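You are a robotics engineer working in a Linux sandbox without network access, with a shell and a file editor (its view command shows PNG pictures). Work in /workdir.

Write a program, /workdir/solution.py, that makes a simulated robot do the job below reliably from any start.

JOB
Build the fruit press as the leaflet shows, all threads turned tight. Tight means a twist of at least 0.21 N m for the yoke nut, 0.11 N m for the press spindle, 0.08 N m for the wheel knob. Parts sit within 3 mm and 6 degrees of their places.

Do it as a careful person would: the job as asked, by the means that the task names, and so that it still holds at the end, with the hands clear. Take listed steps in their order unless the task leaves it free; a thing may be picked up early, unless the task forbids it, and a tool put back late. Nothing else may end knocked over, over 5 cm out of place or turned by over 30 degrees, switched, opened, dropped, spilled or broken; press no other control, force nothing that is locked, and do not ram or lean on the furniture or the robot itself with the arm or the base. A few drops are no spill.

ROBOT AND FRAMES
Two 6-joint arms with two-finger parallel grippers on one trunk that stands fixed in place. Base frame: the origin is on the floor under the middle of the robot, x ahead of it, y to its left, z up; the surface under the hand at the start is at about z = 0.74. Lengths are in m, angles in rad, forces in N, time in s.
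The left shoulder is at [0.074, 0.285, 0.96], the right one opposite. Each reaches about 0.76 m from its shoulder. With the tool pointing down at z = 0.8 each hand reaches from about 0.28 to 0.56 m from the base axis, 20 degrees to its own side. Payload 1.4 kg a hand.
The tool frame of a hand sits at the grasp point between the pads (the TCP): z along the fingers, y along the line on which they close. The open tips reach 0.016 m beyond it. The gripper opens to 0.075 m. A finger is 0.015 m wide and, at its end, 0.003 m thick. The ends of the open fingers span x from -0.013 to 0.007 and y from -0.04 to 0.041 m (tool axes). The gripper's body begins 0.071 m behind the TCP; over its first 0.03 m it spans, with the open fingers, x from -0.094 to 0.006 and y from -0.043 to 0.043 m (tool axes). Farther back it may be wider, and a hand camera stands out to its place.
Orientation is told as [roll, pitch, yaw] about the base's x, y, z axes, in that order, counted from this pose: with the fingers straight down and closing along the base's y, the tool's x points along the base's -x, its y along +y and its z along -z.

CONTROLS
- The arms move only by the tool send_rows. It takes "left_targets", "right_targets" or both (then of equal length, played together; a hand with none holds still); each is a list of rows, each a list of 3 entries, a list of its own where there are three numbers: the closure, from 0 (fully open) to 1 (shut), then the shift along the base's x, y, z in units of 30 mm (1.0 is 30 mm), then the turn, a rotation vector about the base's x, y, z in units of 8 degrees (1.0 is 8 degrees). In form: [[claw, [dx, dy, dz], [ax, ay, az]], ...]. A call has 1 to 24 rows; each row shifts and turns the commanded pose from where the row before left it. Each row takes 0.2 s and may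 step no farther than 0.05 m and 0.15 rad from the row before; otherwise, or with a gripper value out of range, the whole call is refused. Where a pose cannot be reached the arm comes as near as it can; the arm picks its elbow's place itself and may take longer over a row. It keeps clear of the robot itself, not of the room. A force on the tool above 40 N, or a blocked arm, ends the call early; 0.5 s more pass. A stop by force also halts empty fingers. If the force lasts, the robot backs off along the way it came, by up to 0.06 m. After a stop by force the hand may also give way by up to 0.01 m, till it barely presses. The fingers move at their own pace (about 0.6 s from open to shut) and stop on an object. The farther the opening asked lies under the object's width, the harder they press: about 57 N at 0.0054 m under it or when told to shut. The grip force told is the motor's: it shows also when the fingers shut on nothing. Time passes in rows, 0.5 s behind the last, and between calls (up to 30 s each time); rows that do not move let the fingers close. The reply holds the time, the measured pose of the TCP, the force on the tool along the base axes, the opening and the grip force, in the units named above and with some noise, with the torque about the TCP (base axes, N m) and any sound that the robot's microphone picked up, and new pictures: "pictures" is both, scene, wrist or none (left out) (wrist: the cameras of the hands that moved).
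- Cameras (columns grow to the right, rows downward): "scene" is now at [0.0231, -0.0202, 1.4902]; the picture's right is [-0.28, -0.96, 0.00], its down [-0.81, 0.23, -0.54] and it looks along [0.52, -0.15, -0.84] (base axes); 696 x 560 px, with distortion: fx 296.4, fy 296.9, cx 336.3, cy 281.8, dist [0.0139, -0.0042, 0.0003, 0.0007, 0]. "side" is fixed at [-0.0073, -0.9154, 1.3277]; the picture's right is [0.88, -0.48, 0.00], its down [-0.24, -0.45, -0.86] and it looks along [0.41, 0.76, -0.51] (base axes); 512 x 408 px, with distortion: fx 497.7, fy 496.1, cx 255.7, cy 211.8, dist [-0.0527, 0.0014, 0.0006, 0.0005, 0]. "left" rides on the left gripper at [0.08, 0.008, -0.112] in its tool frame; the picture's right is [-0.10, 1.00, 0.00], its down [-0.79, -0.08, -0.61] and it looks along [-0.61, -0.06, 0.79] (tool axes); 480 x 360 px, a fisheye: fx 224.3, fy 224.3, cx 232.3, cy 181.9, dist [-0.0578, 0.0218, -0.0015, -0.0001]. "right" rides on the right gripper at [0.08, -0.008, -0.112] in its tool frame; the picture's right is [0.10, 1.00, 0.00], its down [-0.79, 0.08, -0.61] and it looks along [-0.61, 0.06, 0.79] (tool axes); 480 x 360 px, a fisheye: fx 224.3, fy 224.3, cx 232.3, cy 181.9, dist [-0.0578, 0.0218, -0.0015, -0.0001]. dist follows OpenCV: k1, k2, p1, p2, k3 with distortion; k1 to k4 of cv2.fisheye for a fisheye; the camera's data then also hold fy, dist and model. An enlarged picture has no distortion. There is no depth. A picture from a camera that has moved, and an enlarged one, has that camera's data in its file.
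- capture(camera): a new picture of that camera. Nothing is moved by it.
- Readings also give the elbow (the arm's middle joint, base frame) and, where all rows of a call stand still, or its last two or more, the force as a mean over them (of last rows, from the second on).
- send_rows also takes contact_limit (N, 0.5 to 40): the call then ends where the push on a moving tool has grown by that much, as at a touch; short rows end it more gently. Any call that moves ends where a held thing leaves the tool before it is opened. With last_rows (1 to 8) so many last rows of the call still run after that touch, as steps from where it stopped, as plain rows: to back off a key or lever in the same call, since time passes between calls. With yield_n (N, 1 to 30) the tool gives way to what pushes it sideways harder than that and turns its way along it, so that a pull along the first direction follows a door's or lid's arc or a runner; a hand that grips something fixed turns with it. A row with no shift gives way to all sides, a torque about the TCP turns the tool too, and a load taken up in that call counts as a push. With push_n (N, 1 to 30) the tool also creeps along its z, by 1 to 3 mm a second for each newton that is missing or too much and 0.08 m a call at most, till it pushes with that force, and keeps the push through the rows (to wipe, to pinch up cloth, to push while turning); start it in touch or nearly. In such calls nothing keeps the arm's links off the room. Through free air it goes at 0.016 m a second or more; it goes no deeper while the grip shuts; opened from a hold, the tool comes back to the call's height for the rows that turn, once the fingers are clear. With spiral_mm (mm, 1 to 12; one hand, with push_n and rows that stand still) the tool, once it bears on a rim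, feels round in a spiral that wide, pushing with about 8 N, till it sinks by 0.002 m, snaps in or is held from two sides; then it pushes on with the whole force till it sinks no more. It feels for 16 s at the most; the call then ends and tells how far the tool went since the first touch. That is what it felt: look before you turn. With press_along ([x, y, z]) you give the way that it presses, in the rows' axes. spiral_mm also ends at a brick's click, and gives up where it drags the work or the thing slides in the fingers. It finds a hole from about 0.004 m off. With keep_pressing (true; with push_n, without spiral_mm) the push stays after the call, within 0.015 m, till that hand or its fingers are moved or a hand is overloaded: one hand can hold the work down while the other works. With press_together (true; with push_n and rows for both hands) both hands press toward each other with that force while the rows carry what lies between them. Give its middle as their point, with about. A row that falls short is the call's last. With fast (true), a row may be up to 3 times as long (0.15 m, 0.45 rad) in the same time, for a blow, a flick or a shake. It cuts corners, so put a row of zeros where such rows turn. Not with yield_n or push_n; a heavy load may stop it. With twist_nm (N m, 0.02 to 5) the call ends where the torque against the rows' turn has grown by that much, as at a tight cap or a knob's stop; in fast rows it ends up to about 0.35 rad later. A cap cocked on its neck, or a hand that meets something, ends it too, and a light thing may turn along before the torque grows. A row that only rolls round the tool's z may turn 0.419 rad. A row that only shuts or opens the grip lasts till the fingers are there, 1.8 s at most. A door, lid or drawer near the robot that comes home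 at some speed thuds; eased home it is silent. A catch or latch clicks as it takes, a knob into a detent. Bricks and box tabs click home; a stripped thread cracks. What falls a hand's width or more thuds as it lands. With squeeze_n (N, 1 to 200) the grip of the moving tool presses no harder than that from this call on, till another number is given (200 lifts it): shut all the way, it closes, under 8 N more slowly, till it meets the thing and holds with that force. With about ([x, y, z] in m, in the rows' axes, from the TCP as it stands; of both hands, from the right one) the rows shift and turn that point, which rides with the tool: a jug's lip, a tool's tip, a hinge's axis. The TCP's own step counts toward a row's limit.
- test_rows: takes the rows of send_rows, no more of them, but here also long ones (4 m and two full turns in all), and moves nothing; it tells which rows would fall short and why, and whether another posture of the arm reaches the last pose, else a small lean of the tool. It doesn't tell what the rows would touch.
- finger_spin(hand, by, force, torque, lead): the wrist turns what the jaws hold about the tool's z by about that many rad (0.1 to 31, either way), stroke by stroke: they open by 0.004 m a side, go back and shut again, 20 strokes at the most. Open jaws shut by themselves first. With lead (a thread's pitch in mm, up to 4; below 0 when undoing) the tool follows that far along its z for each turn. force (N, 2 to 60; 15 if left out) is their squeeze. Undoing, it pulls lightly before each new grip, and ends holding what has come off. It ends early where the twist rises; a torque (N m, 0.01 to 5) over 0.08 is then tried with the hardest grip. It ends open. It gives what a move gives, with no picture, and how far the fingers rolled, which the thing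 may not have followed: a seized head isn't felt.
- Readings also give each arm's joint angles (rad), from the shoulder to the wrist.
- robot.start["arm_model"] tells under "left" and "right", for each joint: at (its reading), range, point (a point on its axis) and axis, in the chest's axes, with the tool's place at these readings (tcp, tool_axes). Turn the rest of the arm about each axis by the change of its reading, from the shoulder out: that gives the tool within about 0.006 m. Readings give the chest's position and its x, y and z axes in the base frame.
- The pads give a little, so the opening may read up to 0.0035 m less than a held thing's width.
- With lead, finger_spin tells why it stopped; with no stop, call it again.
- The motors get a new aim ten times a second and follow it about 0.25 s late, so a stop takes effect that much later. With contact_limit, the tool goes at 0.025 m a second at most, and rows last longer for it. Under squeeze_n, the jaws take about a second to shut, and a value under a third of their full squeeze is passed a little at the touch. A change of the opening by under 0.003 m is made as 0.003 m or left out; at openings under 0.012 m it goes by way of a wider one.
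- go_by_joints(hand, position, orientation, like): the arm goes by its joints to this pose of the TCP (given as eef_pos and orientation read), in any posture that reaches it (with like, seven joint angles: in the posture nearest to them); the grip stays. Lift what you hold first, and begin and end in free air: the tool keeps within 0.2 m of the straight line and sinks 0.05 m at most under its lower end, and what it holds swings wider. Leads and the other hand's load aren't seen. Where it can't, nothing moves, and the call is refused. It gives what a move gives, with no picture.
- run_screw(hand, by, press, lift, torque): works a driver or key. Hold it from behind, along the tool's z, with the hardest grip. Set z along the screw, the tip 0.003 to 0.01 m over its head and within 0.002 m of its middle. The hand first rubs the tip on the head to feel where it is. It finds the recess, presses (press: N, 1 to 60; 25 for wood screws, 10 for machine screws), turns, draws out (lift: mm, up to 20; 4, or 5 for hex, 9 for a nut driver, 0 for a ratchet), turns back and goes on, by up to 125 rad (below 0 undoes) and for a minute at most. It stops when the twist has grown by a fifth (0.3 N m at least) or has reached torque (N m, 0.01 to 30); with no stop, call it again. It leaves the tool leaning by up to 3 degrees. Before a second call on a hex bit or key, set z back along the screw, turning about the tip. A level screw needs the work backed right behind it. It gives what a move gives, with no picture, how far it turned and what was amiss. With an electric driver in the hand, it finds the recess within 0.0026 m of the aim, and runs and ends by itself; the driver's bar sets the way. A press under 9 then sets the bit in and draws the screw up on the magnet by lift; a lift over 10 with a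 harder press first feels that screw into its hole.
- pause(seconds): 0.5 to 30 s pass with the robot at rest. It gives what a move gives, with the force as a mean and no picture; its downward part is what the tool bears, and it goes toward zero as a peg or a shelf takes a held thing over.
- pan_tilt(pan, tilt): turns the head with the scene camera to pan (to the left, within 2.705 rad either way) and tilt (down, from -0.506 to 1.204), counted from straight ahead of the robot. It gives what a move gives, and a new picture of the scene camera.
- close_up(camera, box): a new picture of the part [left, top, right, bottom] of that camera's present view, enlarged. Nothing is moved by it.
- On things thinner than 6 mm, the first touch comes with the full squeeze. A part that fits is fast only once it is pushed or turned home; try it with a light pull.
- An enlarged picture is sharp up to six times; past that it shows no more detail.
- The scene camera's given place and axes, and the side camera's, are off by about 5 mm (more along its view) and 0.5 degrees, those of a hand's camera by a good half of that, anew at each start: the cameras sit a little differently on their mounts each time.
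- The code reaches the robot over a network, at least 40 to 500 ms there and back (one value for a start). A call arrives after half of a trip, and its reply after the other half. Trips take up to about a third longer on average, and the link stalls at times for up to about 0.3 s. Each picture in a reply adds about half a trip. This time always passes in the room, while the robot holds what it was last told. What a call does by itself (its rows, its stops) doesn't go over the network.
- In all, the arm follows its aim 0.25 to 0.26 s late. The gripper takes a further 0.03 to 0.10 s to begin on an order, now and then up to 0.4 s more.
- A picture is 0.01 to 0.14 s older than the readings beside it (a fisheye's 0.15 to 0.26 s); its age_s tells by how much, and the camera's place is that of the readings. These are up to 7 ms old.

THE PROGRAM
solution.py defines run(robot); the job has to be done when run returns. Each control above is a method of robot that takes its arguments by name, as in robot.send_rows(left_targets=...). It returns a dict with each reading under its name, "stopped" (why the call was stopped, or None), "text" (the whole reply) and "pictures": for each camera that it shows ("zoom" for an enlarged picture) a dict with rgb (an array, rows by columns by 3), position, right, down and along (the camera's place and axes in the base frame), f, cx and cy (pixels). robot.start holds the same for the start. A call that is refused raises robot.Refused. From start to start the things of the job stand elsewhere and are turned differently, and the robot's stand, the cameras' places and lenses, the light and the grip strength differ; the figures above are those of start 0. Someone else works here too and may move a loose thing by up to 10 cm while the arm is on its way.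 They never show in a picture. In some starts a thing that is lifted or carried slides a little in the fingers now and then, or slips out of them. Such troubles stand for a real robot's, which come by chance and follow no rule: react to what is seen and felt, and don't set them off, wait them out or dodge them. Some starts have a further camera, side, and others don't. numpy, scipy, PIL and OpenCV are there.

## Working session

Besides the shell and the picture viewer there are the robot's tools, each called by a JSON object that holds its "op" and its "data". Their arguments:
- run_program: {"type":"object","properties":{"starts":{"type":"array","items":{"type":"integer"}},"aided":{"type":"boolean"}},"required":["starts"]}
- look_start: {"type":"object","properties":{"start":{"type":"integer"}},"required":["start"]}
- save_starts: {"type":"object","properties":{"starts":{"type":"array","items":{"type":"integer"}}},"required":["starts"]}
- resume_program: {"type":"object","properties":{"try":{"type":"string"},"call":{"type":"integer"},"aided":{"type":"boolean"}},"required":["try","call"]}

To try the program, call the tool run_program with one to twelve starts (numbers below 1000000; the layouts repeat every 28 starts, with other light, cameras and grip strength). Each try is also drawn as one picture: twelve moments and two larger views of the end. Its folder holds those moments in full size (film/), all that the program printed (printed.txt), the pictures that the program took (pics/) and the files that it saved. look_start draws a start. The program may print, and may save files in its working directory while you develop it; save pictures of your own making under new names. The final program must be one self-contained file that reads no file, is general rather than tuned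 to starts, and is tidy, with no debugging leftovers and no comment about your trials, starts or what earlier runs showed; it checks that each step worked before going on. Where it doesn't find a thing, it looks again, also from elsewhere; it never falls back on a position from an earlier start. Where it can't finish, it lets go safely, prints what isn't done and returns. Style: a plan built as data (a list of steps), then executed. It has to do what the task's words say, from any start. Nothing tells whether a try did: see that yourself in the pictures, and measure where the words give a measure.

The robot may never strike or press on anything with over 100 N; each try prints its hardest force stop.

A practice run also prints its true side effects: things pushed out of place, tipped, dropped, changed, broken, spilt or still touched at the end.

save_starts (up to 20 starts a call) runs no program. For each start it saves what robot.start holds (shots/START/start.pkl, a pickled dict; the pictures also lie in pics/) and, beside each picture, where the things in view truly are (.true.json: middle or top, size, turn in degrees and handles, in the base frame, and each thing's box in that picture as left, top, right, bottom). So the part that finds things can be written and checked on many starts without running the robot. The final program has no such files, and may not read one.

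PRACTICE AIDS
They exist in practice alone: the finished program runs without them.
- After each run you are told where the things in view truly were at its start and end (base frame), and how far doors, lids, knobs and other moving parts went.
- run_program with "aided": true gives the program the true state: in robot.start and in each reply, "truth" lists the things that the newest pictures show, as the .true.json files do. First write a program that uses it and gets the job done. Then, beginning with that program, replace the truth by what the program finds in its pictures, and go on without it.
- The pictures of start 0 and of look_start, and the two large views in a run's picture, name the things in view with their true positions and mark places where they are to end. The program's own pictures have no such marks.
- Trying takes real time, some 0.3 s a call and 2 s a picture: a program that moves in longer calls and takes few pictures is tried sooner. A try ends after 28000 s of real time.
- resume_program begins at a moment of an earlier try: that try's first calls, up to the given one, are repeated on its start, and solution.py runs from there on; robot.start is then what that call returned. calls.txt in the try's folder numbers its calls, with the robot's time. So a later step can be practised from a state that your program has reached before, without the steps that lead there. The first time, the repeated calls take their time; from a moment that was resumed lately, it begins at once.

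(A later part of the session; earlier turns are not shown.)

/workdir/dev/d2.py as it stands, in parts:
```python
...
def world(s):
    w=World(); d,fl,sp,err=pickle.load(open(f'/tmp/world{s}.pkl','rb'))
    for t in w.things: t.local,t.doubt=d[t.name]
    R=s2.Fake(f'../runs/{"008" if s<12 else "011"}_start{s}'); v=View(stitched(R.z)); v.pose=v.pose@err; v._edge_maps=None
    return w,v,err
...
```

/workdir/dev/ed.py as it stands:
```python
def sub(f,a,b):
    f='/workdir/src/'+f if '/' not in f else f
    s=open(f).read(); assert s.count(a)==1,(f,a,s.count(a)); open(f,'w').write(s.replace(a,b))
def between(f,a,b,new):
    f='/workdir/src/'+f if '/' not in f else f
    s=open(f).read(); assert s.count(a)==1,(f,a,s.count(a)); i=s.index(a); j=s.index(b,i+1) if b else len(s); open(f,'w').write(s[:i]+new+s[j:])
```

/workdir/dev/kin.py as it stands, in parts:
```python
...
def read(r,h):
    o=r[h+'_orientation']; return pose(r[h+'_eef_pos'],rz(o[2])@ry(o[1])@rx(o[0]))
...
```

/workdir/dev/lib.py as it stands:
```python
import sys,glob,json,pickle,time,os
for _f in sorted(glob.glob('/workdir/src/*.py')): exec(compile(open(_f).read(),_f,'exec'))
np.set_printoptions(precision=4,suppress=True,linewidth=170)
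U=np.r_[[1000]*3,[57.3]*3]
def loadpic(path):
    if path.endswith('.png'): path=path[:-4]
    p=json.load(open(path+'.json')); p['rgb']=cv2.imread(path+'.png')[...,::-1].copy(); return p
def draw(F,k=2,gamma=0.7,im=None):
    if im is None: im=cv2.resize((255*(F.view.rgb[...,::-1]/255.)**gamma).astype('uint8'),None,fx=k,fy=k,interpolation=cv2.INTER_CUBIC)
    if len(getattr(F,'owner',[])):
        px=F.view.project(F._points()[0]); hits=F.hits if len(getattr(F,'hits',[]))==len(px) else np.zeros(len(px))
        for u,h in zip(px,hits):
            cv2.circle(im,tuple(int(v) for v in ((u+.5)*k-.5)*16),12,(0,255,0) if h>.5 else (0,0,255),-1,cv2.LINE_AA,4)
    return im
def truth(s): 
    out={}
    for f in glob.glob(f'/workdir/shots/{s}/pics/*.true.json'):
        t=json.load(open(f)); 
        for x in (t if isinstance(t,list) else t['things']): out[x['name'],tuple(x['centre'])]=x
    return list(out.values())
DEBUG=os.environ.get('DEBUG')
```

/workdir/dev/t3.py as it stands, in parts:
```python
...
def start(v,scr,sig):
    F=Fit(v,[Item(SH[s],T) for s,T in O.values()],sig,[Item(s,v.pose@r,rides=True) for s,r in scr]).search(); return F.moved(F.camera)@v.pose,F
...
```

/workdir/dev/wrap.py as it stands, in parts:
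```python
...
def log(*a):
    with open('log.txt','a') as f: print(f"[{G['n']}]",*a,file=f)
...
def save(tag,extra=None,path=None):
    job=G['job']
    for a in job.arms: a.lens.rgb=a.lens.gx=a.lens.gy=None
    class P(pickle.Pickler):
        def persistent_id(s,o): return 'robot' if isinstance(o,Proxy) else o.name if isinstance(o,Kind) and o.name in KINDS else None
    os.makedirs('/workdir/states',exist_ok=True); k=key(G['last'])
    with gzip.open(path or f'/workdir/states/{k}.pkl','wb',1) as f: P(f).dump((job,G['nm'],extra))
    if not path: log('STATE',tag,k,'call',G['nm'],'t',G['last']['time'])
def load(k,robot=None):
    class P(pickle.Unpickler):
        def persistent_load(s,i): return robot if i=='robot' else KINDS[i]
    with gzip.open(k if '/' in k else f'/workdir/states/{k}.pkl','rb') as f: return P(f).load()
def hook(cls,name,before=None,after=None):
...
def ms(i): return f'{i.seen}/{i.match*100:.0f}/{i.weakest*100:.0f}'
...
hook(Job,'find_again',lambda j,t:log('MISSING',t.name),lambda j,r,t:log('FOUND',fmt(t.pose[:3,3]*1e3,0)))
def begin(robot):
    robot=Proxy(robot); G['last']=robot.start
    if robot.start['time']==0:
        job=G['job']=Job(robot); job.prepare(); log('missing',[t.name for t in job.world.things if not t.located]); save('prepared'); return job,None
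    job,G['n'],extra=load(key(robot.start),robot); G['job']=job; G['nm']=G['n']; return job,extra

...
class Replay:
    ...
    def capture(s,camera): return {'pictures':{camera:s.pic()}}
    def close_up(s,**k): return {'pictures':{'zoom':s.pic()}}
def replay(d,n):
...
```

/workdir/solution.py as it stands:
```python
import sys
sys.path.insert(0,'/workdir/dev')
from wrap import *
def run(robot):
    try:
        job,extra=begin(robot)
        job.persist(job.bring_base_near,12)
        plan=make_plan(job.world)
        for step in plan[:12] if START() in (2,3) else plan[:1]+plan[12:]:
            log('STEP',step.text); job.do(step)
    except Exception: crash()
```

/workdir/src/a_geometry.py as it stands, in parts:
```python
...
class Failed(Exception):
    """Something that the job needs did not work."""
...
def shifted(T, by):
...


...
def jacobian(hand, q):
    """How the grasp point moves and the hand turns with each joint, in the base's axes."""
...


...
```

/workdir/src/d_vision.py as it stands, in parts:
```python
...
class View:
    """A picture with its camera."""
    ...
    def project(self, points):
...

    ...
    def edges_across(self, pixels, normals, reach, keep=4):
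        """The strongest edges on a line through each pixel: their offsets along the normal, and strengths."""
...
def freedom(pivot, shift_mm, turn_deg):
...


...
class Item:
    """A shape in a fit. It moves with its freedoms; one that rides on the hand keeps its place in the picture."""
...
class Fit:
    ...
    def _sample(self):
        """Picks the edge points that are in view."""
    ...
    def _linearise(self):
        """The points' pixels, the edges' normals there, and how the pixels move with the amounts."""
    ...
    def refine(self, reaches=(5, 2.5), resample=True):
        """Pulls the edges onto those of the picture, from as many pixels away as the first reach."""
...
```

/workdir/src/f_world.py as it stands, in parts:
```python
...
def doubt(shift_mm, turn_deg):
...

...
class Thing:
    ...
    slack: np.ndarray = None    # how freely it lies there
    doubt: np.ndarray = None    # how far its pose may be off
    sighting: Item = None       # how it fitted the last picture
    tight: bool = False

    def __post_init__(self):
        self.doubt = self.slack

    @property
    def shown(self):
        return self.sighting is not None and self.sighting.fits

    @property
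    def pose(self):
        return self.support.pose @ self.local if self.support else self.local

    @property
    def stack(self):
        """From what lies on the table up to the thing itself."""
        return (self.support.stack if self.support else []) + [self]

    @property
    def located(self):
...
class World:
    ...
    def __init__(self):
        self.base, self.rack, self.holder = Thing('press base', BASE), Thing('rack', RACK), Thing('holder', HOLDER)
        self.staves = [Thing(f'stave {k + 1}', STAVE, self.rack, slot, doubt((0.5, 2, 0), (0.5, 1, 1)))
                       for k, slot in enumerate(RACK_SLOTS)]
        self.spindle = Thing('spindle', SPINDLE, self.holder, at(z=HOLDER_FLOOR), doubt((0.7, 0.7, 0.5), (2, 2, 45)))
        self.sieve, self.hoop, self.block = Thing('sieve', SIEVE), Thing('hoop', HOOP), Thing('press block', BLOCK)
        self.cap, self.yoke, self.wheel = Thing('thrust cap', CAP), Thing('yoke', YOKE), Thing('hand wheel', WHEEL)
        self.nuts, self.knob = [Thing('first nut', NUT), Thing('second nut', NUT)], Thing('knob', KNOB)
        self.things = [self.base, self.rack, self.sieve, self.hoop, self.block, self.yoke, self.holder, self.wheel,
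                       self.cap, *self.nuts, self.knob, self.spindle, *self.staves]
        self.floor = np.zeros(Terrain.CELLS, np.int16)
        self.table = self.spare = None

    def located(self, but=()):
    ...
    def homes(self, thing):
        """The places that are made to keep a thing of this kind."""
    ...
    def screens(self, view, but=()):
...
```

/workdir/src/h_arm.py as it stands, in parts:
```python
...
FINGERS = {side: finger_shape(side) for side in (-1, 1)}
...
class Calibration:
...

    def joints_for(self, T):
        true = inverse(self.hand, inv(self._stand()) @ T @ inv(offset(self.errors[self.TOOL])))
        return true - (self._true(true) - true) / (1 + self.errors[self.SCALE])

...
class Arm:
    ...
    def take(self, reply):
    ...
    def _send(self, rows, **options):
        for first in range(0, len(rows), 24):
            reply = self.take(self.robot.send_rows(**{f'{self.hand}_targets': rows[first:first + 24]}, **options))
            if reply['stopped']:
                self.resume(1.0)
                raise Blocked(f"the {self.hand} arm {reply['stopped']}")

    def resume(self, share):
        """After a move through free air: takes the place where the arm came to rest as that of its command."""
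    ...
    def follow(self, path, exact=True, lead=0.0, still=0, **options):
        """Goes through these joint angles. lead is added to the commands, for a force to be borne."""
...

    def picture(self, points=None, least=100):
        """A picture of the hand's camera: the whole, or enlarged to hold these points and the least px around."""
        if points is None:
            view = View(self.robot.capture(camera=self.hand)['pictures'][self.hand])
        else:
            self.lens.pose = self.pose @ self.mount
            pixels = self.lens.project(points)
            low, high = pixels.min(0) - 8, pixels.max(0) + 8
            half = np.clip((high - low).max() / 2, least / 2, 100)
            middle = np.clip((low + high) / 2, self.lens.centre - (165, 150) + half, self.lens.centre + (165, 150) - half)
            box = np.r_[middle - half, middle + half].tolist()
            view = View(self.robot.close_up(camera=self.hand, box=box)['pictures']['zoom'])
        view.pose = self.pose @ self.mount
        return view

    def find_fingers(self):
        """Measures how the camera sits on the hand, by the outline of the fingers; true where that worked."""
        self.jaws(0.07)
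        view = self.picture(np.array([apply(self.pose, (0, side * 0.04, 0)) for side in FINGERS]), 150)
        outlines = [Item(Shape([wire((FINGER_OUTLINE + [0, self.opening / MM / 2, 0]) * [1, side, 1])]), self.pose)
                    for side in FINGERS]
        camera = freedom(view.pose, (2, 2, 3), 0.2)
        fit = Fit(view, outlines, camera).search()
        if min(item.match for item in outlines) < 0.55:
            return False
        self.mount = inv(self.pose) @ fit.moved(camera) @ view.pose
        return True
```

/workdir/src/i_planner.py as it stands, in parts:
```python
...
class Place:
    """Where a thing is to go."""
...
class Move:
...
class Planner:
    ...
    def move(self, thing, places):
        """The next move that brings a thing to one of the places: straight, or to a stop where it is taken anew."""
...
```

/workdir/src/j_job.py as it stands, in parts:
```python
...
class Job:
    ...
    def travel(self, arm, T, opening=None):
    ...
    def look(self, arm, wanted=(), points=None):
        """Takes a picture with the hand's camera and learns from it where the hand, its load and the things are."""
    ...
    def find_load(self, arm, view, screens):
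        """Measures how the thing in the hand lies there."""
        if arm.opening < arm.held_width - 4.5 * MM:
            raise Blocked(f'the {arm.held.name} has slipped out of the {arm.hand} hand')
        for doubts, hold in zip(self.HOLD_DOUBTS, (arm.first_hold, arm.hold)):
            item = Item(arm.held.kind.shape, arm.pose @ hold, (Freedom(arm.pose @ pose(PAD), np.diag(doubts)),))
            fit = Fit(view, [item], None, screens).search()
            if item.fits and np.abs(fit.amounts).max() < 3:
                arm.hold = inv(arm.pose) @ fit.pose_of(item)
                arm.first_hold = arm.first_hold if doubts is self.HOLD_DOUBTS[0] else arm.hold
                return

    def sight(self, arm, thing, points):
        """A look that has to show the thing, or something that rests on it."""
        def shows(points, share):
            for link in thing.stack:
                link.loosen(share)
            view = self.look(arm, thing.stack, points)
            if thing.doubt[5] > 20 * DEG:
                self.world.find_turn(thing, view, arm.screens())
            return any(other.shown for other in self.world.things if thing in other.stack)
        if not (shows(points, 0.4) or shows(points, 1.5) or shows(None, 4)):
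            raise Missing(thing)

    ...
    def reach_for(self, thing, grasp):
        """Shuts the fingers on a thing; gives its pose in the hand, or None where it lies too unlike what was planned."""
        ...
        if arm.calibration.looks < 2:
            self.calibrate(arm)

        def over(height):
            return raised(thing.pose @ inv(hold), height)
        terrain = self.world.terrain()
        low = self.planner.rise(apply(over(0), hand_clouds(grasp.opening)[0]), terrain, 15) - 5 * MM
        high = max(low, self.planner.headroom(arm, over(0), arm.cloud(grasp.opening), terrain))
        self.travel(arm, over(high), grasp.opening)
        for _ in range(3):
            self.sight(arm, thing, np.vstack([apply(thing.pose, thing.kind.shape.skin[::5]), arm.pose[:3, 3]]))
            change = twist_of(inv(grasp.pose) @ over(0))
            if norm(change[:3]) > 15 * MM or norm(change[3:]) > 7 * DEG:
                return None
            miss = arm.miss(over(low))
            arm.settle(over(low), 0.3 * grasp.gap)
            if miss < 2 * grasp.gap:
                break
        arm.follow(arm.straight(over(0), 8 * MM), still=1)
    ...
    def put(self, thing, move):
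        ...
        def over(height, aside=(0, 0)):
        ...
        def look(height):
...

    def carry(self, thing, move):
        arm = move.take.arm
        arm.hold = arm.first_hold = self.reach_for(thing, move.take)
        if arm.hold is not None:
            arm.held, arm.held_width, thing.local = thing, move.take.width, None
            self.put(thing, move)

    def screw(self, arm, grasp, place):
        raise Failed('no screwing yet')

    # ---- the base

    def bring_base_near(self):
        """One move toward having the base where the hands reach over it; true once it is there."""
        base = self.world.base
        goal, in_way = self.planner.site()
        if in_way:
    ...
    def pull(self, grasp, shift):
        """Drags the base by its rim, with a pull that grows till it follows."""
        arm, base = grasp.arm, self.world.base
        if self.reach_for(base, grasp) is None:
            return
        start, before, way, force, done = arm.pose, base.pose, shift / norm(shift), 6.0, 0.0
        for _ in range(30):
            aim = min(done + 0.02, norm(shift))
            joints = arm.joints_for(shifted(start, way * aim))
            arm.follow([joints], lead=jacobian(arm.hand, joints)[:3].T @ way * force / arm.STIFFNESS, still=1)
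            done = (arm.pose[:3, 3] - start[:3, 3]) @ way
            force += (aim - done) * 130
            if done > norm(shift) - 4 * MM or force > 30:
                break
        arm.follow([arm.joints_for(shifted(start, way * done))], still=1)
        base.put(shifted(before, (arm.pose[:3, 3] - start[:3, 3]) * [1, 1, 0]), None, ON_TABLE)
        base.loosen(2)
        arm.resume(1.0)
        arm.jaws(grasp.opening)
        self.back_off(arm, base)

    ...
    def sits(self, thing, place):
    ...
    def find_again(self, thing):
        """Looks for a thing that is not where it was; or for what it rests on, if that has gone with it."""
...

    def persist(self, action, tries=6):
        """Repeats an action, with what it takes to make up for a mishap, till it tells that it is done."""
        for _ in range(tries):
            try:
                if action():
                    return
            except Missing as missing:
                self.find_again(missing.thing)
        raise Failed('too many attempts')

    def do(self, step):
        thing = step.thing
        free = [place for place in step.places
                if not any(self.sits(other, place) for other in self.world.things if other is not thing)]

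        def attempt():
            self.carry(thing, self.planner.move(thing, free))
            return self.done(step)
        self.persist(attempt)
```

View /workdir/v/a.jpg

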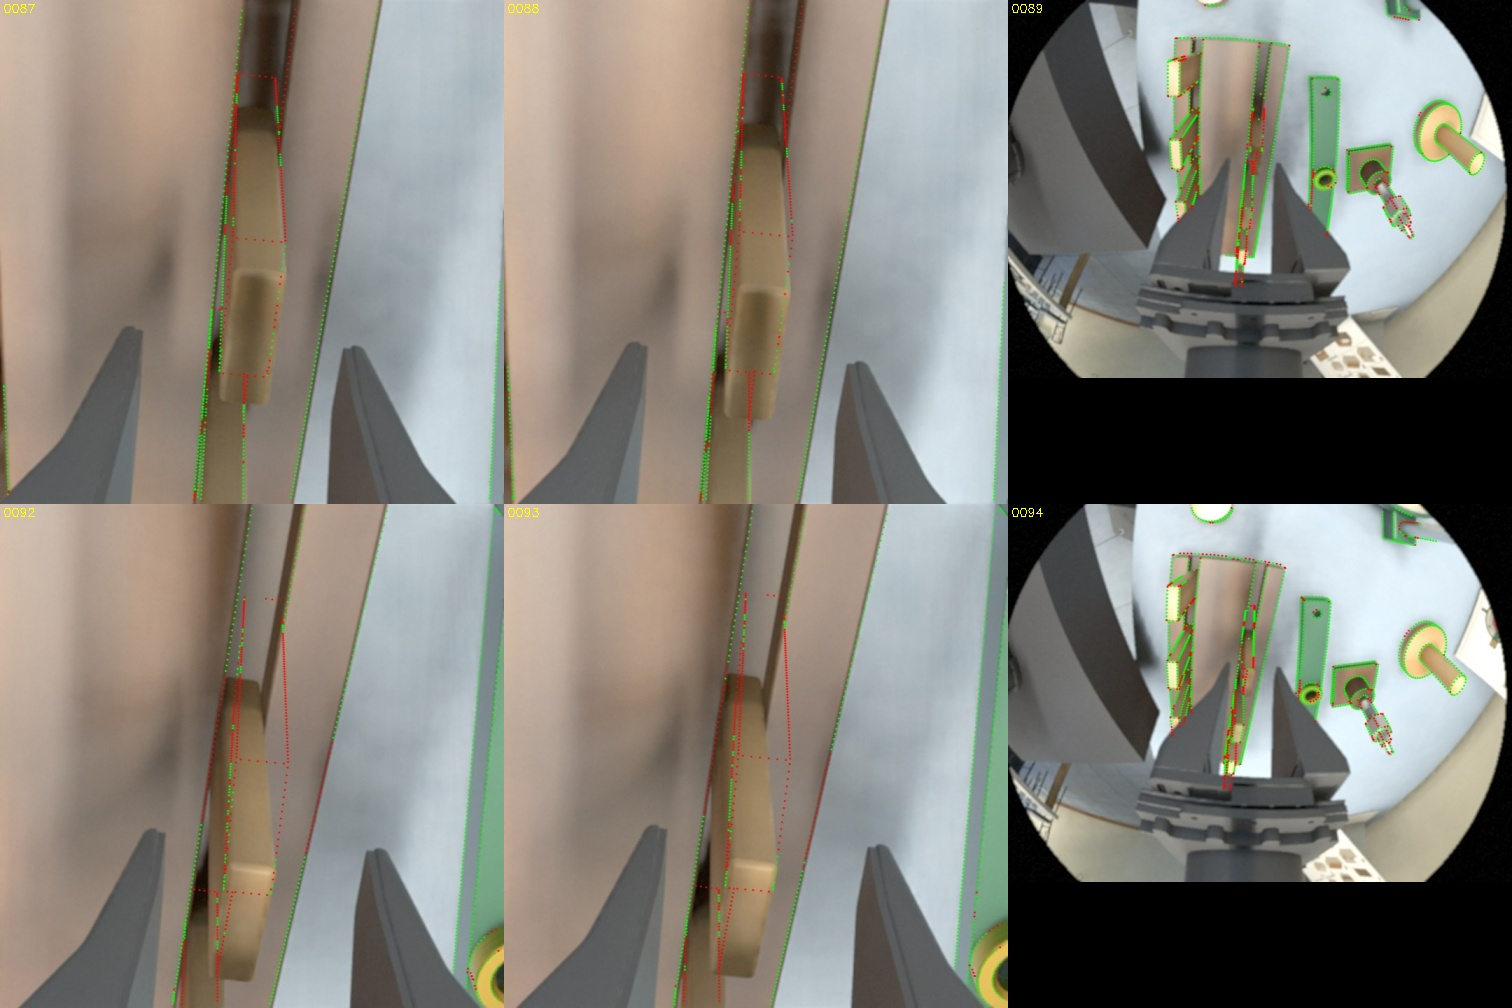

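```bash
cd /workdir/dev; export OMP_NUM_THREADS=1 OPENBLAS_NUM_THREADS=1; cat > q3.py <<'EOF'
from wrap import *
import glob
d='/workdir/runs/017_start2'
for f in sorted(glob.glob(d+'/looks/*.pkl')):
    n=int(f[-8:-4]); job,arm,a,k=replay(d,n); w=job.world
    if n in (15,17,19,22,41,55,66,67,68,87): print(n,[round((t.local[1,3]-s[1,3])*1e3,1) if t.local is not None and t.support is w.rack else None for t,s in zip(w.staves,RACK_SLOTS)],w.rack.pose[:2,3]*1e3)
job,arm,a,k=replay(d,87); w=job.world; v=arm.picture(a[1]); t=w.staves[8]
print(v.faint)
for dy in np.arange(-10,10.1,1.5):
    T=t.pose@at(y=dy); it=Item(STAVE.shape,T,(freedom(T,(1.5,.5,0),(.5,.5,.5)),)); F=Fit(v,[it],None,w.screens(v,[t])+arm.screens()).refine((6,4,2.5)); print(dy,ms(it),round(F.score),end=' | ')
EOF
python3 q3.py; cd ..; python3 -c "
import cv2,pickle,numpy as np
p=pickle.load(open('runs/017_start2/looks/0087.pic','rb')); im=cv2.imdecode(p['rgb'],1)[...,::-1]; print(p['f'])
cv2.imwrite('v/a.jpg',cv2.resize(im[60:420,120:360],None,fx=2,fy=2))"
```

```text
15 [np.float64(-1.5), np.float64(0.0), np.float64(0.0), np.float64(-1.6), np.float64(-1.5), np.float64(-1.6), np.float64(-1.5), np.float64(-1.6), np.float64(-1.5), np.float64(-1.5)] [ 206.9318 -430.277 ]
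17 [np.float64(-1.5), np.float64(0.5), np.float64(0.1), np.float64(-1.6), np.float64(-1.5), np.float64(-1.6), np.float64(-1.5), np.float64(-1.6), np.float64(-1.5), np.float64(-1.5)] [ 206.396  -432.5192]
19 [np.float64(-1.3), np.float64(0.5), np.float64(0.1), np.float64(-1.6), np.float64(-1.3), np.float64(-1.5), np.float64(-1.4), np.float64(-1.4), np.float64(-1.4), np.float64(-1.4)] [ 207.6967 -432.1781]
41 [np.float64(-1.3), np.float64(0.5), np.float64(0.1), np.float64(-1.6), np.float64(-1.3), np.float64(-1.5), np.float64(-1.4), np.float64(-1.4), np.float64(-1.4), np.float64(-1.4)] [ 206.9224 -432.7528]
68 [np.float64(-1.2), np.float64(0.5), np.float64(0.1), np.float64(-1.5), np.float64(-1.4), np.float64(-1.4), np.float64(-1.4), np.float64(-1.4), np.float64(-1.4), np.float64(-1.5)] [ 207.4859 -430.7431]
87 [np.float64(-1.2), np.float64(0.5), np.float64(0.1), np.float64(-1.5), np.float64(-1.4), np.float64(-1.4), np.float64(-1.4), np.float64(-1.4), np.float64(-1.4), None] [ 207.8329 -430.7465]
1.981367
-10.0 267/40/8 39 | -8.5 267/46/9 52 | -7.0 266/65/12 91 | -5.5 266/55/25 72 | -4.0 266/66/47 105 | -2.5 266/56/27 76 | -1.0 266/60/26 89 | 0.5 266/60/11 91 | 2.0 266/61/11 89 | 3.5 254/58/11 81 | 5.0 252/56/12 72 | 6.5 258/52/9 59 | 8.0 256/47/9 55 | 9.5 254/45/8 51 | 980.1
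```

View /workdir/v/a.jpg

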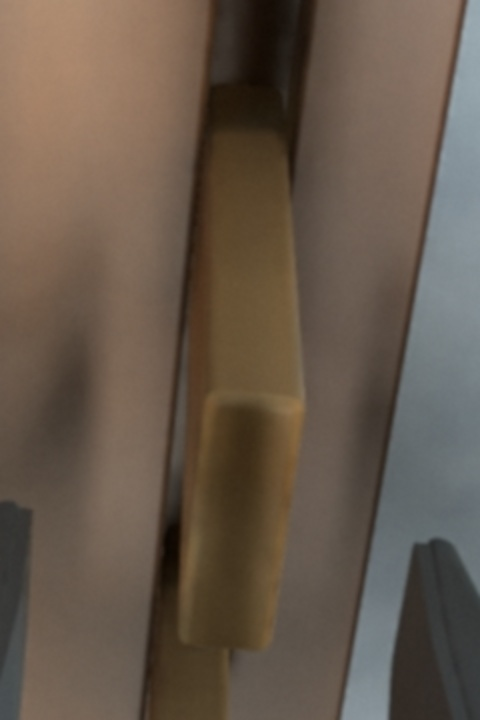

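```bash
cd /workdir/dev; export OMP_NUM_THREADS=1 OPENBLAS_NUM_THREADS=1; cat > q4.py <<'EOF'
from wrap import *
import glob,collections
os.chdir('/tmp'); data=[]
for f in sorted(glob.glob('/workdir/runs/017_*/looks/*.pkl')):
    d,n=f[:-15],int(f[-8:-4]); job,arm,a,k=replay(d,n); v=job.look(arm,*a,**k)
    ts=[t for t in job.world.located() if t.shown]
    if not ts: continue
    F=Fit(v,[Item(t.kind.shape,t.pose) for t in ts],None,arm.screens()+job.world.screens(v,ts)+([Item(arm.held.kind.shape,arm.pose@arm.hold)] if arm.held else [])); F._sample(); px,nm,_=F._linearise()
    data.append((d[-1],v.rgb,v.model,px,nm,np.array([t.kind.name for t in ts])[F.owner]))
pickle.dump(data,open('/tmp/edges.pkl','wb'))
EOF
python3 q4.py; cat > q5.py <<'EOF'
from lib import *
import collections
data=pickle.load(open('/tmp/edges.pkl','rb'))
def ev(sig,floor,k,lg):
    R=collections.defaultdict(list)
    for s,rgb,model,px,nm,kinds in data:
        v=View.__new__(View); sm=cv2.GaussianBlur(rgb.astype(np.float32),(0,0),sig if not model else 0.7)
        if lg: sm=(110+lg)*np.log(sm+lg)
        v.gx=cv2.Sobel(sm,cv2.CV_32F,1,0,scale=1/8); v.gy=cv2.Sobel(sm,cv2.CV_32F,0,1,scale=1/8)
        v.faint=max(floor,k*np.median(np.sqrt((v.gx**2+v.gy**2).sum(2))[::3,::3]))
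        def hit(p):
            w,st=v.edges_across(p,nm,2.5); return (np.minimum(2*st,1)*np.exp(-.5*(w/.9)**2)).max(1)
        a=hit(px); b=(hit(px+[7,5])*(np.abs(nm@[7,5])>4)).sum()/(np.abs(nm@[7,5])>4).sum()
        R[s+('w' if model else 'z')].append((a.mean(),b,v.faint))
        if (kinds=='stave').sum()>100 and not model: R['stave'].append((a[kinds=='stave'].mean(),b,v.faint))
    print(sig,floor,k,lg,' '.join(f"{n}:{np.mean(x,0)[0]*100:.0f}-{np.mean(x,0)[1]*100:.0f}({np.mean(x,0)[2]:.1f})" for n,x in sorted(R.items())))
for a in ((.7,1.5,1.7,0),(.7,.7,1.7,0),(.7,.5,1.0,0),(1.1,.5,1.0,0),(1.1,.5,1.5,0),(1.1,.5,1.2,40),(1.5,.4,1.2,40),(1.1,.5,.8,40)): ev(*a)
EOF
python3 q5.py
```

```text
0.7 1.5 1.7 0 0w:71-16(4.2) 0z:74-8(3.2) 2w:70-14(3.9) 2z:75-17(2.2) 3w:72-16(3.0) 3z:72-13(1.8) 5w:74-18(2.7) 5z:81-14(1.9) stave:68-19(2.1)
0.7 0.7 1.7 0 0w:71-16(4.2) 0z:74-8(3.2) 2w:70-14(3.9) 2z:75-17(2.2) 3w:72-16(3.0) 3z:72-13(1.8) 5w:74-18(2.7) 5z:81-14(1.8) stave:68-19(2.1)
0.7 0.5 1.0 0 0w:73-20(2.5) 0z:75-13(1.9) 2w:71-17(2.3) 2z:76-21(1.3) 3w:73-19(1.8) 3z:73-16(1.0) 5w:74-22(1.6) 5z:82-19(1.1) stave:70-23(1.3)
1.1 0.5 1.0 0 0w:73-20(2.5) 0z:72-12(1.4) 2w:71-17(2.3) 2z:73-18(1.2) 3w:73-19(1.8) 3z:70-14(0.8) 5w:74-22(1.6) 5z:78-14(1.0) stave:66-19(1.1)
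1.1 0.5 1.5 0 0w:72-17(3.7) 0z:72-8(2.0) 2w:70-15(3.5) 2z:72-16(1.9) 3w:72-16(2.7) 3z:69-12(1.3) 5w:74-19(2.4) 5z:77-12(1.5) stave:65-17(1.7)
1.1 0.5 1.2 40 0w:70-17(4.1) 0z:70-15(2.0) 2w:68-15(2.6) 2z:70-18(1.3) 3w:69-17(2.6) 3z:68-14(1.2) 5w:74-19(2.5) 5z:78-13(1.5) stave:64-19(1.3)
1.5 0.4 1.2 40 0w:70-17(4.1) 0z:66-12(1.5) 2w:68-15(2.6) 2z:65-16(1.3) 3w:69-17(2.6) 3z:64-13(1.1) 5w:74-19(2.5) 5z:73-11(1.5) stave:59-16(1.2)
1.1 0.5 0.8 40 0w:71-21(2.7) 0z:71-19(1.3) 2w:68-18(1.7) 2z:71-19(0.9) 3w:69-19(1.8) 3z:68-16(0.8) 5w:74-23(1.7) 5z:78-16(1.0) stave:64-20(0.9)
```

```bash
cd /workdir/dev; python3 - <<'EOF'
from ed import *
between('h_arm.py','    def picture(self','        view.pose = self.pose @ self.mount\n        return view','''    def picture(self, points=None, half=100):
        """A picture of the hand's camera: the whole, or an enlarged one of that many px around these points."""
        if points is None:
            view = View(self.robot.capture(camera=self.hand)['pictures'][self.hand])
        else:
            self.lens.pose = self.pose @ self.mount
            pixels, room = self.lens.project(points), np.array([165, 150]) - half
            middle = np.clip((pixels.min(0) + pixels.max(0)) / 2, self.lens.centre - room, self.lens.centre + room)
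            box = np.r_[middle - half, middle + half].tolist()
            view = View(self.robot.close_up(camera=self.hand, box=box)['pictures']['zoom'])
''')
sub('h_arm.py',"for side in FINGERS]), 150)","for side in FINGERS]), 80)")
sub('f_world.py',"""    def __post_init__(self):
        self.doubt = self.slack

""","")
sub('f_world.py',"slot, doubt((0.5, 2, 0), (0.5, 1, 1)))","slot, doubt((0.5, 2, 0), (0.5, 1, 1)), np.zeros(6))")
sub('f_world.py',"at(z=HOLDER_FLOOR), doubt((0.7, 0.7, 0.5), (2, 2, 45)))","at(z=HOLDER_FLOOR),\n                             doubt((0.7, 0.7, 0.4), 2), doubt((0.3, 0.3, 0), (1, 1, 45)))")
sub('j_job.py',"""        if not (shows(points, 0.4) or shows(points, 1.5) or shows(None, 4)):
""","""        if not (shows(points, 0.4) or shows(points, 1.5) or (shows(None, 3) and shows(points, 0.4))):
""")
sub('j_job.py',"""        self.travel(arm, over(high), grasp.opening)
""","""        self.travel(arm, over(high), grasp.opening)
        self.look(arm)
""")
between('j_job.py','    def carry(self','    def screw(','''    def carry(self, thing, move):
        """Makes a move. Where the thing cannot be put in its place, it goes back to where it came from."""
        arm, width = move.take.arm, move.take.width
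        hold = self.reach_for(thing, move.take)
        if hold is None:
            return
        origin = next((home for home in self.world.homes(thing) if self.sits(thing, home)), Place(thing.support, thing.local))
        arm.held, arm.held_width, arm.hold, arm.first_hold, thing.local = thing, width, hold, hold, None
        try:
            self.put(thing, move)
        except Failed:
            if arm.held and not arm.emptied:
                self.put(thing, Move(move.take, move.take, origin, 0))
            raise

''')
sub('j_job.py',"        if arm.opening < arm.held_width - 4.5 * MM:\n","        if arm.emptied:\n")
sub('h_arm.py',"""    def joints_for(self, T):
        return self.calibration""","""    @property
    def emptied(self):
        \"\"\"Whether the thing that it held has slipped out.\"\"\"
        return self.held is not None and self.opening < self.held_width - 4.5 * MM

    def joints_for(self, T):
        return self.calibration""")
sub('h_arm.py',"""                self.resume(1.0)
                raise""","""                self.resume(1.0)
                self.take(self.robot.pause(seconds=1))
                raise""")
between('j_job.py','        start, before, way, force, done','        base.put(','''        start, before, way, force, done = arm.pose, base.pose, shift / norm(shift), 4.0, 0.0
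        for _ in range(40):
            aim = min(done + 0.015, norm(shift))
            joints = arm.joints_for(shifted(start, way * aim))
            try:
                arm.follow([joints], lead=jacobian(arm.hand, joints)[:3].T @ (way * force + UP * 6) / arm.STIFFNESS, still=1)
            except Blocked:
                break
            done = (arm.pose[:3, 3] - start[:3, 3]) @ way
            force += (aim - done - 2 * MM) * 130
            if done > norm(shift) - 5 * MM or force > 25:
                break
        done = (arm.pose[:3, 3] - start[:3, 3]) @ way
        arm.follow([arm.joints_for(shifted(start, way * done))], still=1)
''')
between('j_job.py','    def persist(','    def do(','''    def persist(self, action, tries=6):
        """Repeats an action, with what it takes to make up for a mishap, till it tells that it is done."""
        trouble = Failed('too many attempts')
        for _ in range(tries):
            try:
                if action():
                    return
            except Failed as mishap:
                trouble = mishap
                self.recover(mishap)
        raise trouble

    def recover(self, mishap):
        for arm in self.arms:
            if arm.emptied:
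                lost, arm.held = arm.held, None
                lost.support = None
                self.find_again(lost)
        if any(arm.held for arm in self.arms):
            raise mishap
        if isinstance(mishap, Missing):
            self.find_again(mishap.thing)

''')
sub('j_job.py',"raise Failed('no screwing yet')","raise KeyError('no screwing yet')")
s=open('wrap.py').read()
s=s.replace("def begin(robot):","hook(Job,'recover',lambda j,m:(log('NOTE mishap',m),save('recover',str(m))))\ndef begin(robot):")
open('wrap.py','w').write(s)
EOF
cat > lt.py <<'EOF'
from wrap import *
# replay all looks of runs through the current code (crash test)
import glob
os.chdir('/tmp')
EOF
cd ..; sed -i 's/if START() in (2,3)/if START() in (2,0)/' solution.py
```

```text
(no output)
```

{"op": "run_program", "data": {"starts": [2,5,3,0]}}

```text
start 2: the program ran to its end; ended at 133 s after 88 calls; force stops 0; side effects: none; picture: runs/018_start2/film.png
truly, at the start (base frame, m): press base middle [0.446, -0.197, 0.826], turned -91.0 degrees; sieve base middle [0.41, 0.061, 0.749], turned -99.0 degrees; beech stave middle [0.225, -0.325, 0.786], turned -19.0 degrees; beech stave middle [0.207, -0.377, 0.786], turned -19.0 degrees; beech stave middle [0.189, -0.429, 0.786], turned -19.0 degrees; beech stave middle [0.171, -0.481, 0.786], turned -19.0 degrees; beech stave middle [0.153, -0.533, 0.786], turned -19.0 degrees; beech stave middle [0.277, -0.343, 0.786], turned -19.0 degrees; beech stave middle [0.26, -0.395, 0.786], turned -19.0 degrees; beech stave middle [0.242, -0.447, 0.786], turned -19.0 degrees; beech stave middle [0.224, -0.499, 0.786], turned -19.0 degrees; beech stave middle [0.206, -0.551, 0.786], turned -19.0 degrees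; top hoop middle [0.598, 0.056, 0.747], turned 101.0 degrees; press block middle [0.489, -0.438, 0.782], turned -177.0 degrees; thrust cap middle [0.255, -0.255, 0.748], turned -90.0 degrees; press yoke middle [0.321, -0.468, 0.752], turned -97.0 degrees
truly, at the end (base frame, m): press base middle [0.427, -0.194, 0.826], turned -91.0 degrees; sieve base middle [0.439, -0.194, 0.771], turned -55.0 degrees; beech stave middle [0.225, -0.325, 0.786], turned -19.0 degrees; beech stave middle [0.207, -0.377, 0.786], turned -19.0 degrees; beech stave middle [0.189, -0.429, 0.786], turned -19.0 degrees; beech stave middle [0.171, -0.481, 0.786], turned -19.0 degrees; beech stave middle [0.153, -0.533, 0.786], turned -19.0 degrees; beech stave middle [0.467, -0.234, 0.803], turned -54.0 degrees; beech stave middle [0.26, -0.395, 0.786], turned -19.0 degrees; beech stave middle [0.242, -0.447, 0.786], turned -19.0 degrees; beech stave middle [0.224, -0.499, 0.786], turned -19.0 degrees; beech stave middle [0.206, -0.551, 0.786], turned -19.0 degrees; top hoop middle [0.598, 0.056, 0.747], turned 101.0 degrees; press block middle [0.489, -0.438, 0.782], turned -177.0 degrees; thrust cap middle [0.255, -0.255, 0.748], turned -90.0 degrees; press yoke middle [0.321, -0.468, 0.752], turned -97.0 degrees
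[88] lib.Failed: the stave 9 cannot be found

start 5: the program ran to its end; ended at 363 s after 207 calls; force stops 0; side effects: fp yoke is still touched; picture: runs/018_start5/film.png
truly, at the start (base frame, m): press base middle [0.42, -0.23, 0.826], turned -109.0 degrees; sieve base middle [0.43, 0.038, 0.749], turned -111.0 degrees; beech stave middle [0.214, -0.414, 0.786], turned -17.0 degrees; beech stave middle [0.198, -0.466, 0.786], turned -17.0 degrees; beech stave middle [0.181, -0.519, 0.786], turned -17.0 degrees; beech stave middle [0.165, -0.571, 0.786], turned -17.0 degrees; beech stave middle [0.149, -0.624, 0.786], turned -17.0 degrees; beech stave middle [0.267, -0.43, 0.786], turned -17.0 degrees; beech stave middle [0.251, -0.483, 0.786], turned -17.0 degrees; beech stave middle [0.235, -0.535, 0.786], turned -17.0 degrees; beech stave middle [0.219, -0.588, 0.786], turned -17.0 degrees; beech stave middle [0.202, -0.64, 0.786], turned -17.0 degrees; top hoop middle [0.555, -0.082, 0.747], turned -118.0 degrees; press block middle [0.437, -0.461, 0.782], turned -91.0 degrees; thrust cap middle [0.224, -0.26, 0.748], turned 135.0 degrees; press yoke middle [0.32, -0.497, 0.752], turned -100.0 degrees
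truly, at the end (base frame, m): press base middle [0.42, -0.23, 0.826], turned -109.0 degrees; sieve base middle [0.432, -0.235, 0.771], turned -73.0 degrees; beech stave middle [0.214, -0.414, 0.786], turned -17.0 degrees; beech stave middle [0.198, -0.466, 0.786], turned -17.0 degrees; beech stave middle [0.181, -0.519, 0.786], turned -17.0 degrees; beech stave middle [0.165, -0.571, 0.786], turned -17.0 degrees; beech stave middle [0.149, -0.624, 0.786], turned -17.0 degrees; beech stave middle [0.267, -0.43, 0.786], turned -17.0 degrees; beech stave middle [0.251, -0.483, 0.786], turned -17.0 degrees; beech stave middle [0.235, -0.535, 0.786], turned -17.0 degrees; beech stave middle [0.219, -0.588, 0.786], turned -17.0 degrees; beech stave middle [0.202, -0.64, 0.786], turned -17.0 degrees; top hoop middle [0.555, -0.082, 0.747], turned -118.0 degrees; press block middle [0.432, -0.233, 0.807], turned -68.0 degrees; thrust cap middle [0.431, -0.234, 0.844], turned 72.0 degrees; press yoke middle [0.43, -0.238, 0.924], turned 71.0 degrees
[207] lib.Failed: the yoke does not go all the way down

start 3: the program ran to its end; ended at 512 s after 250 calls; force stops 0; side effects: fp nut0 is still touched; picture: runs/018_start3/film.png
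truly, at the start (base frame, m): press base middle [0.52, -0.077, 0.826], turned -108.0 degrees; sieve base middle [0.502, 0.156, 0.749], turned -109.0 degrees; beech stave middle [0.323, -0.235, 0.786], turned -17.0 degrees; beech stave middle [0.307, -0.288, 0.786], turned -17.0 degrees; beech stave middle [0.291, -0.341, 0.786], turned -17.0 degrees; beech stave middle [0.275, -0.393, 0.786], turned -17.0 degrees; beech stave middle [0.259, -0.446, 0.786], turned -17.0 degrees; beech stave middle [0.376, -0.252, 0.786], turned -17.0 degrees; beech stave middle [0.36, -0.304, 0.786], turned -17.0 degrees; beech stave middle [0.344, -0.357, 0.786], turned -17.0 degrees; beech stave middle [0.328, -0.41, 0.786], turned -17.0 degrees; beech stave middle [0.313, -0.462, 0.786], turned -17.0 degrees; top hoop middle [0.753, 0.199, 0.747], turned -138.0 degrees; press block middle [0.579, -0.389, 0.782], turned 125.0 degrees; thrust cap middle [0.341, -0.133, 0.748], turned -67.0 degrees; press yoke middle [0.425, -0.323, 0.752], turned -106.0 degrees
truly, at the end (base frame, m): press base middle [0.366, -0.075, 0.826], turned -106.0 degrees; sieve base middle [0.378, -0.078, 0.771], turned -142.0 degrees; beech stave middle [0.323, -0.235, 0.786], turned -17.0 degrees; beech stave middle [0.307, -0.288, 0.786], turned -17.0 degrees; beech stave middle [0.291, -0.341, 0.786], turned -17.0 degrees; beech stave middle [0.275, -0.393, 0.786], turned -17.0 degrees; beech stave middle [0.259, -0.446, 0.786], turned -17.0 degrees; beech stave middle [0.376, -0.252, 0.786], turned -17.0 degrees; beech stave middle [0.36, -0.304, 0.786], turned -17.0 degrees; beech stave middle [0.344, -0.357, 0.786], turned -17.0 degrees; beech stave middle [0.328, -0.41, 0.786], turned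 -17.0 degrees; beech stave middle [0.313, -0.462, 0.786], turned -17.0 degrees; top hoop middle [0.753, 0.199, 0.747], turned -138.0 degrees; press block middle [0.379, -0.077, 0.807], turned 172.0 degrees; thrust cap middle [0.378, -0.077, 0.844], turned -111.0 degrees; press yoke middle [0.377, -0.078, 0.894], turned 74.0 degrees
[250] KeyError: 'no screwing yet'

start 0: the program ran to its end; ended at 678 s after 325 calls; force stops 0; side effects: none; picture: runs/018_start0/film.png
truly, at the start (base frame, m): press base middle [0.521, -0.126, 0.826], turned -106.0 degrees; sieve base middle [0.468, 0.095, 0.749], turned 91.0 degrees; beech stave middle [0.324, -0.293, 0.786], turned -19.0 degrees; beech stave middle [0.306, -0.345, 0.786], turned -19.0 degrees; beech stave middle [0.289, -0.397, 0.786], turned -19.0 degrees; beech stave middle [0.271, -0.449, 0.786], turned -19.0 degrees; beech stave middle [0.254, -0.501, 0.786], turned -19.0 degrees; beech stave middle [0.377, -0.311, 0.786], turned -19.0 degrees; beech stave middle [0.359, -0.363, 0.786], turned -19.0 degrees; beech stave middle [0.342, -0.415, 0.786], turned -19.0 degrees; beech stave middle [0.324, -0.467, 0.786], turned -19.0 degrees; beech stave middle [0.307, -0.519, 0.786], turned -19.0 degrees; top hoop middle [0.692, 0.064, 0.747], turned -122.0 degrees; press block middle [0.55, -0.335, 0.782], turned -47.0 degrees; thrust cap middle [0.349, -0.192, 0.748], turned -121.0 degrees; press yoke middle [0.438, -0.398, 0.752], turned -99.0 degrees
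truly, at the end (base frame, m): press base middle [0.405, -0.147, 0.826], turned -107.0 degrees; sieve base middle [0.417, -0.151, 0.771], turned -107.0 degrees; beech stave middle [0.378, -0.181, 0.803], turned -143.0 degrees; beech stave middle [0.457, -0.18, 0.803], turned -35.0 degrees; beech stave middle [0.467, -0.15, 0.803], turned 1.0 degrees; beech stave middle [0.432, -0.103, 0.803], turned 73.0 degrees; beech stave middle [0.401, -0.104, 0.803], turned 108.0 degrees; beech stave middle [0.433, -0.198, 0.803], turned 109.0 degrees; beech stave middle [0.368, -0.152, 0.803], turned 1.0 degrees; beech stave middle [0.457, -0.121, 0.803], turned 37.0 degrees; beech stave middle [0.377, -0.123, 0.803], turned 145.0 degrees; beech stave middle [0.403, -0.199, 0.803], turned 73.0 degrees; top hoop middle [0.42, -0.151, 0.837], turned -143.0 degrees; press block middle [0.55, -0.335, 0.782], turned -47.0 degrees; thrust cap middle [0.377, -0.526, 0.748], turned -165.0 degrees; press yoke middle [0.438, -0.398, 0.752], turned -99.0 degrees
```

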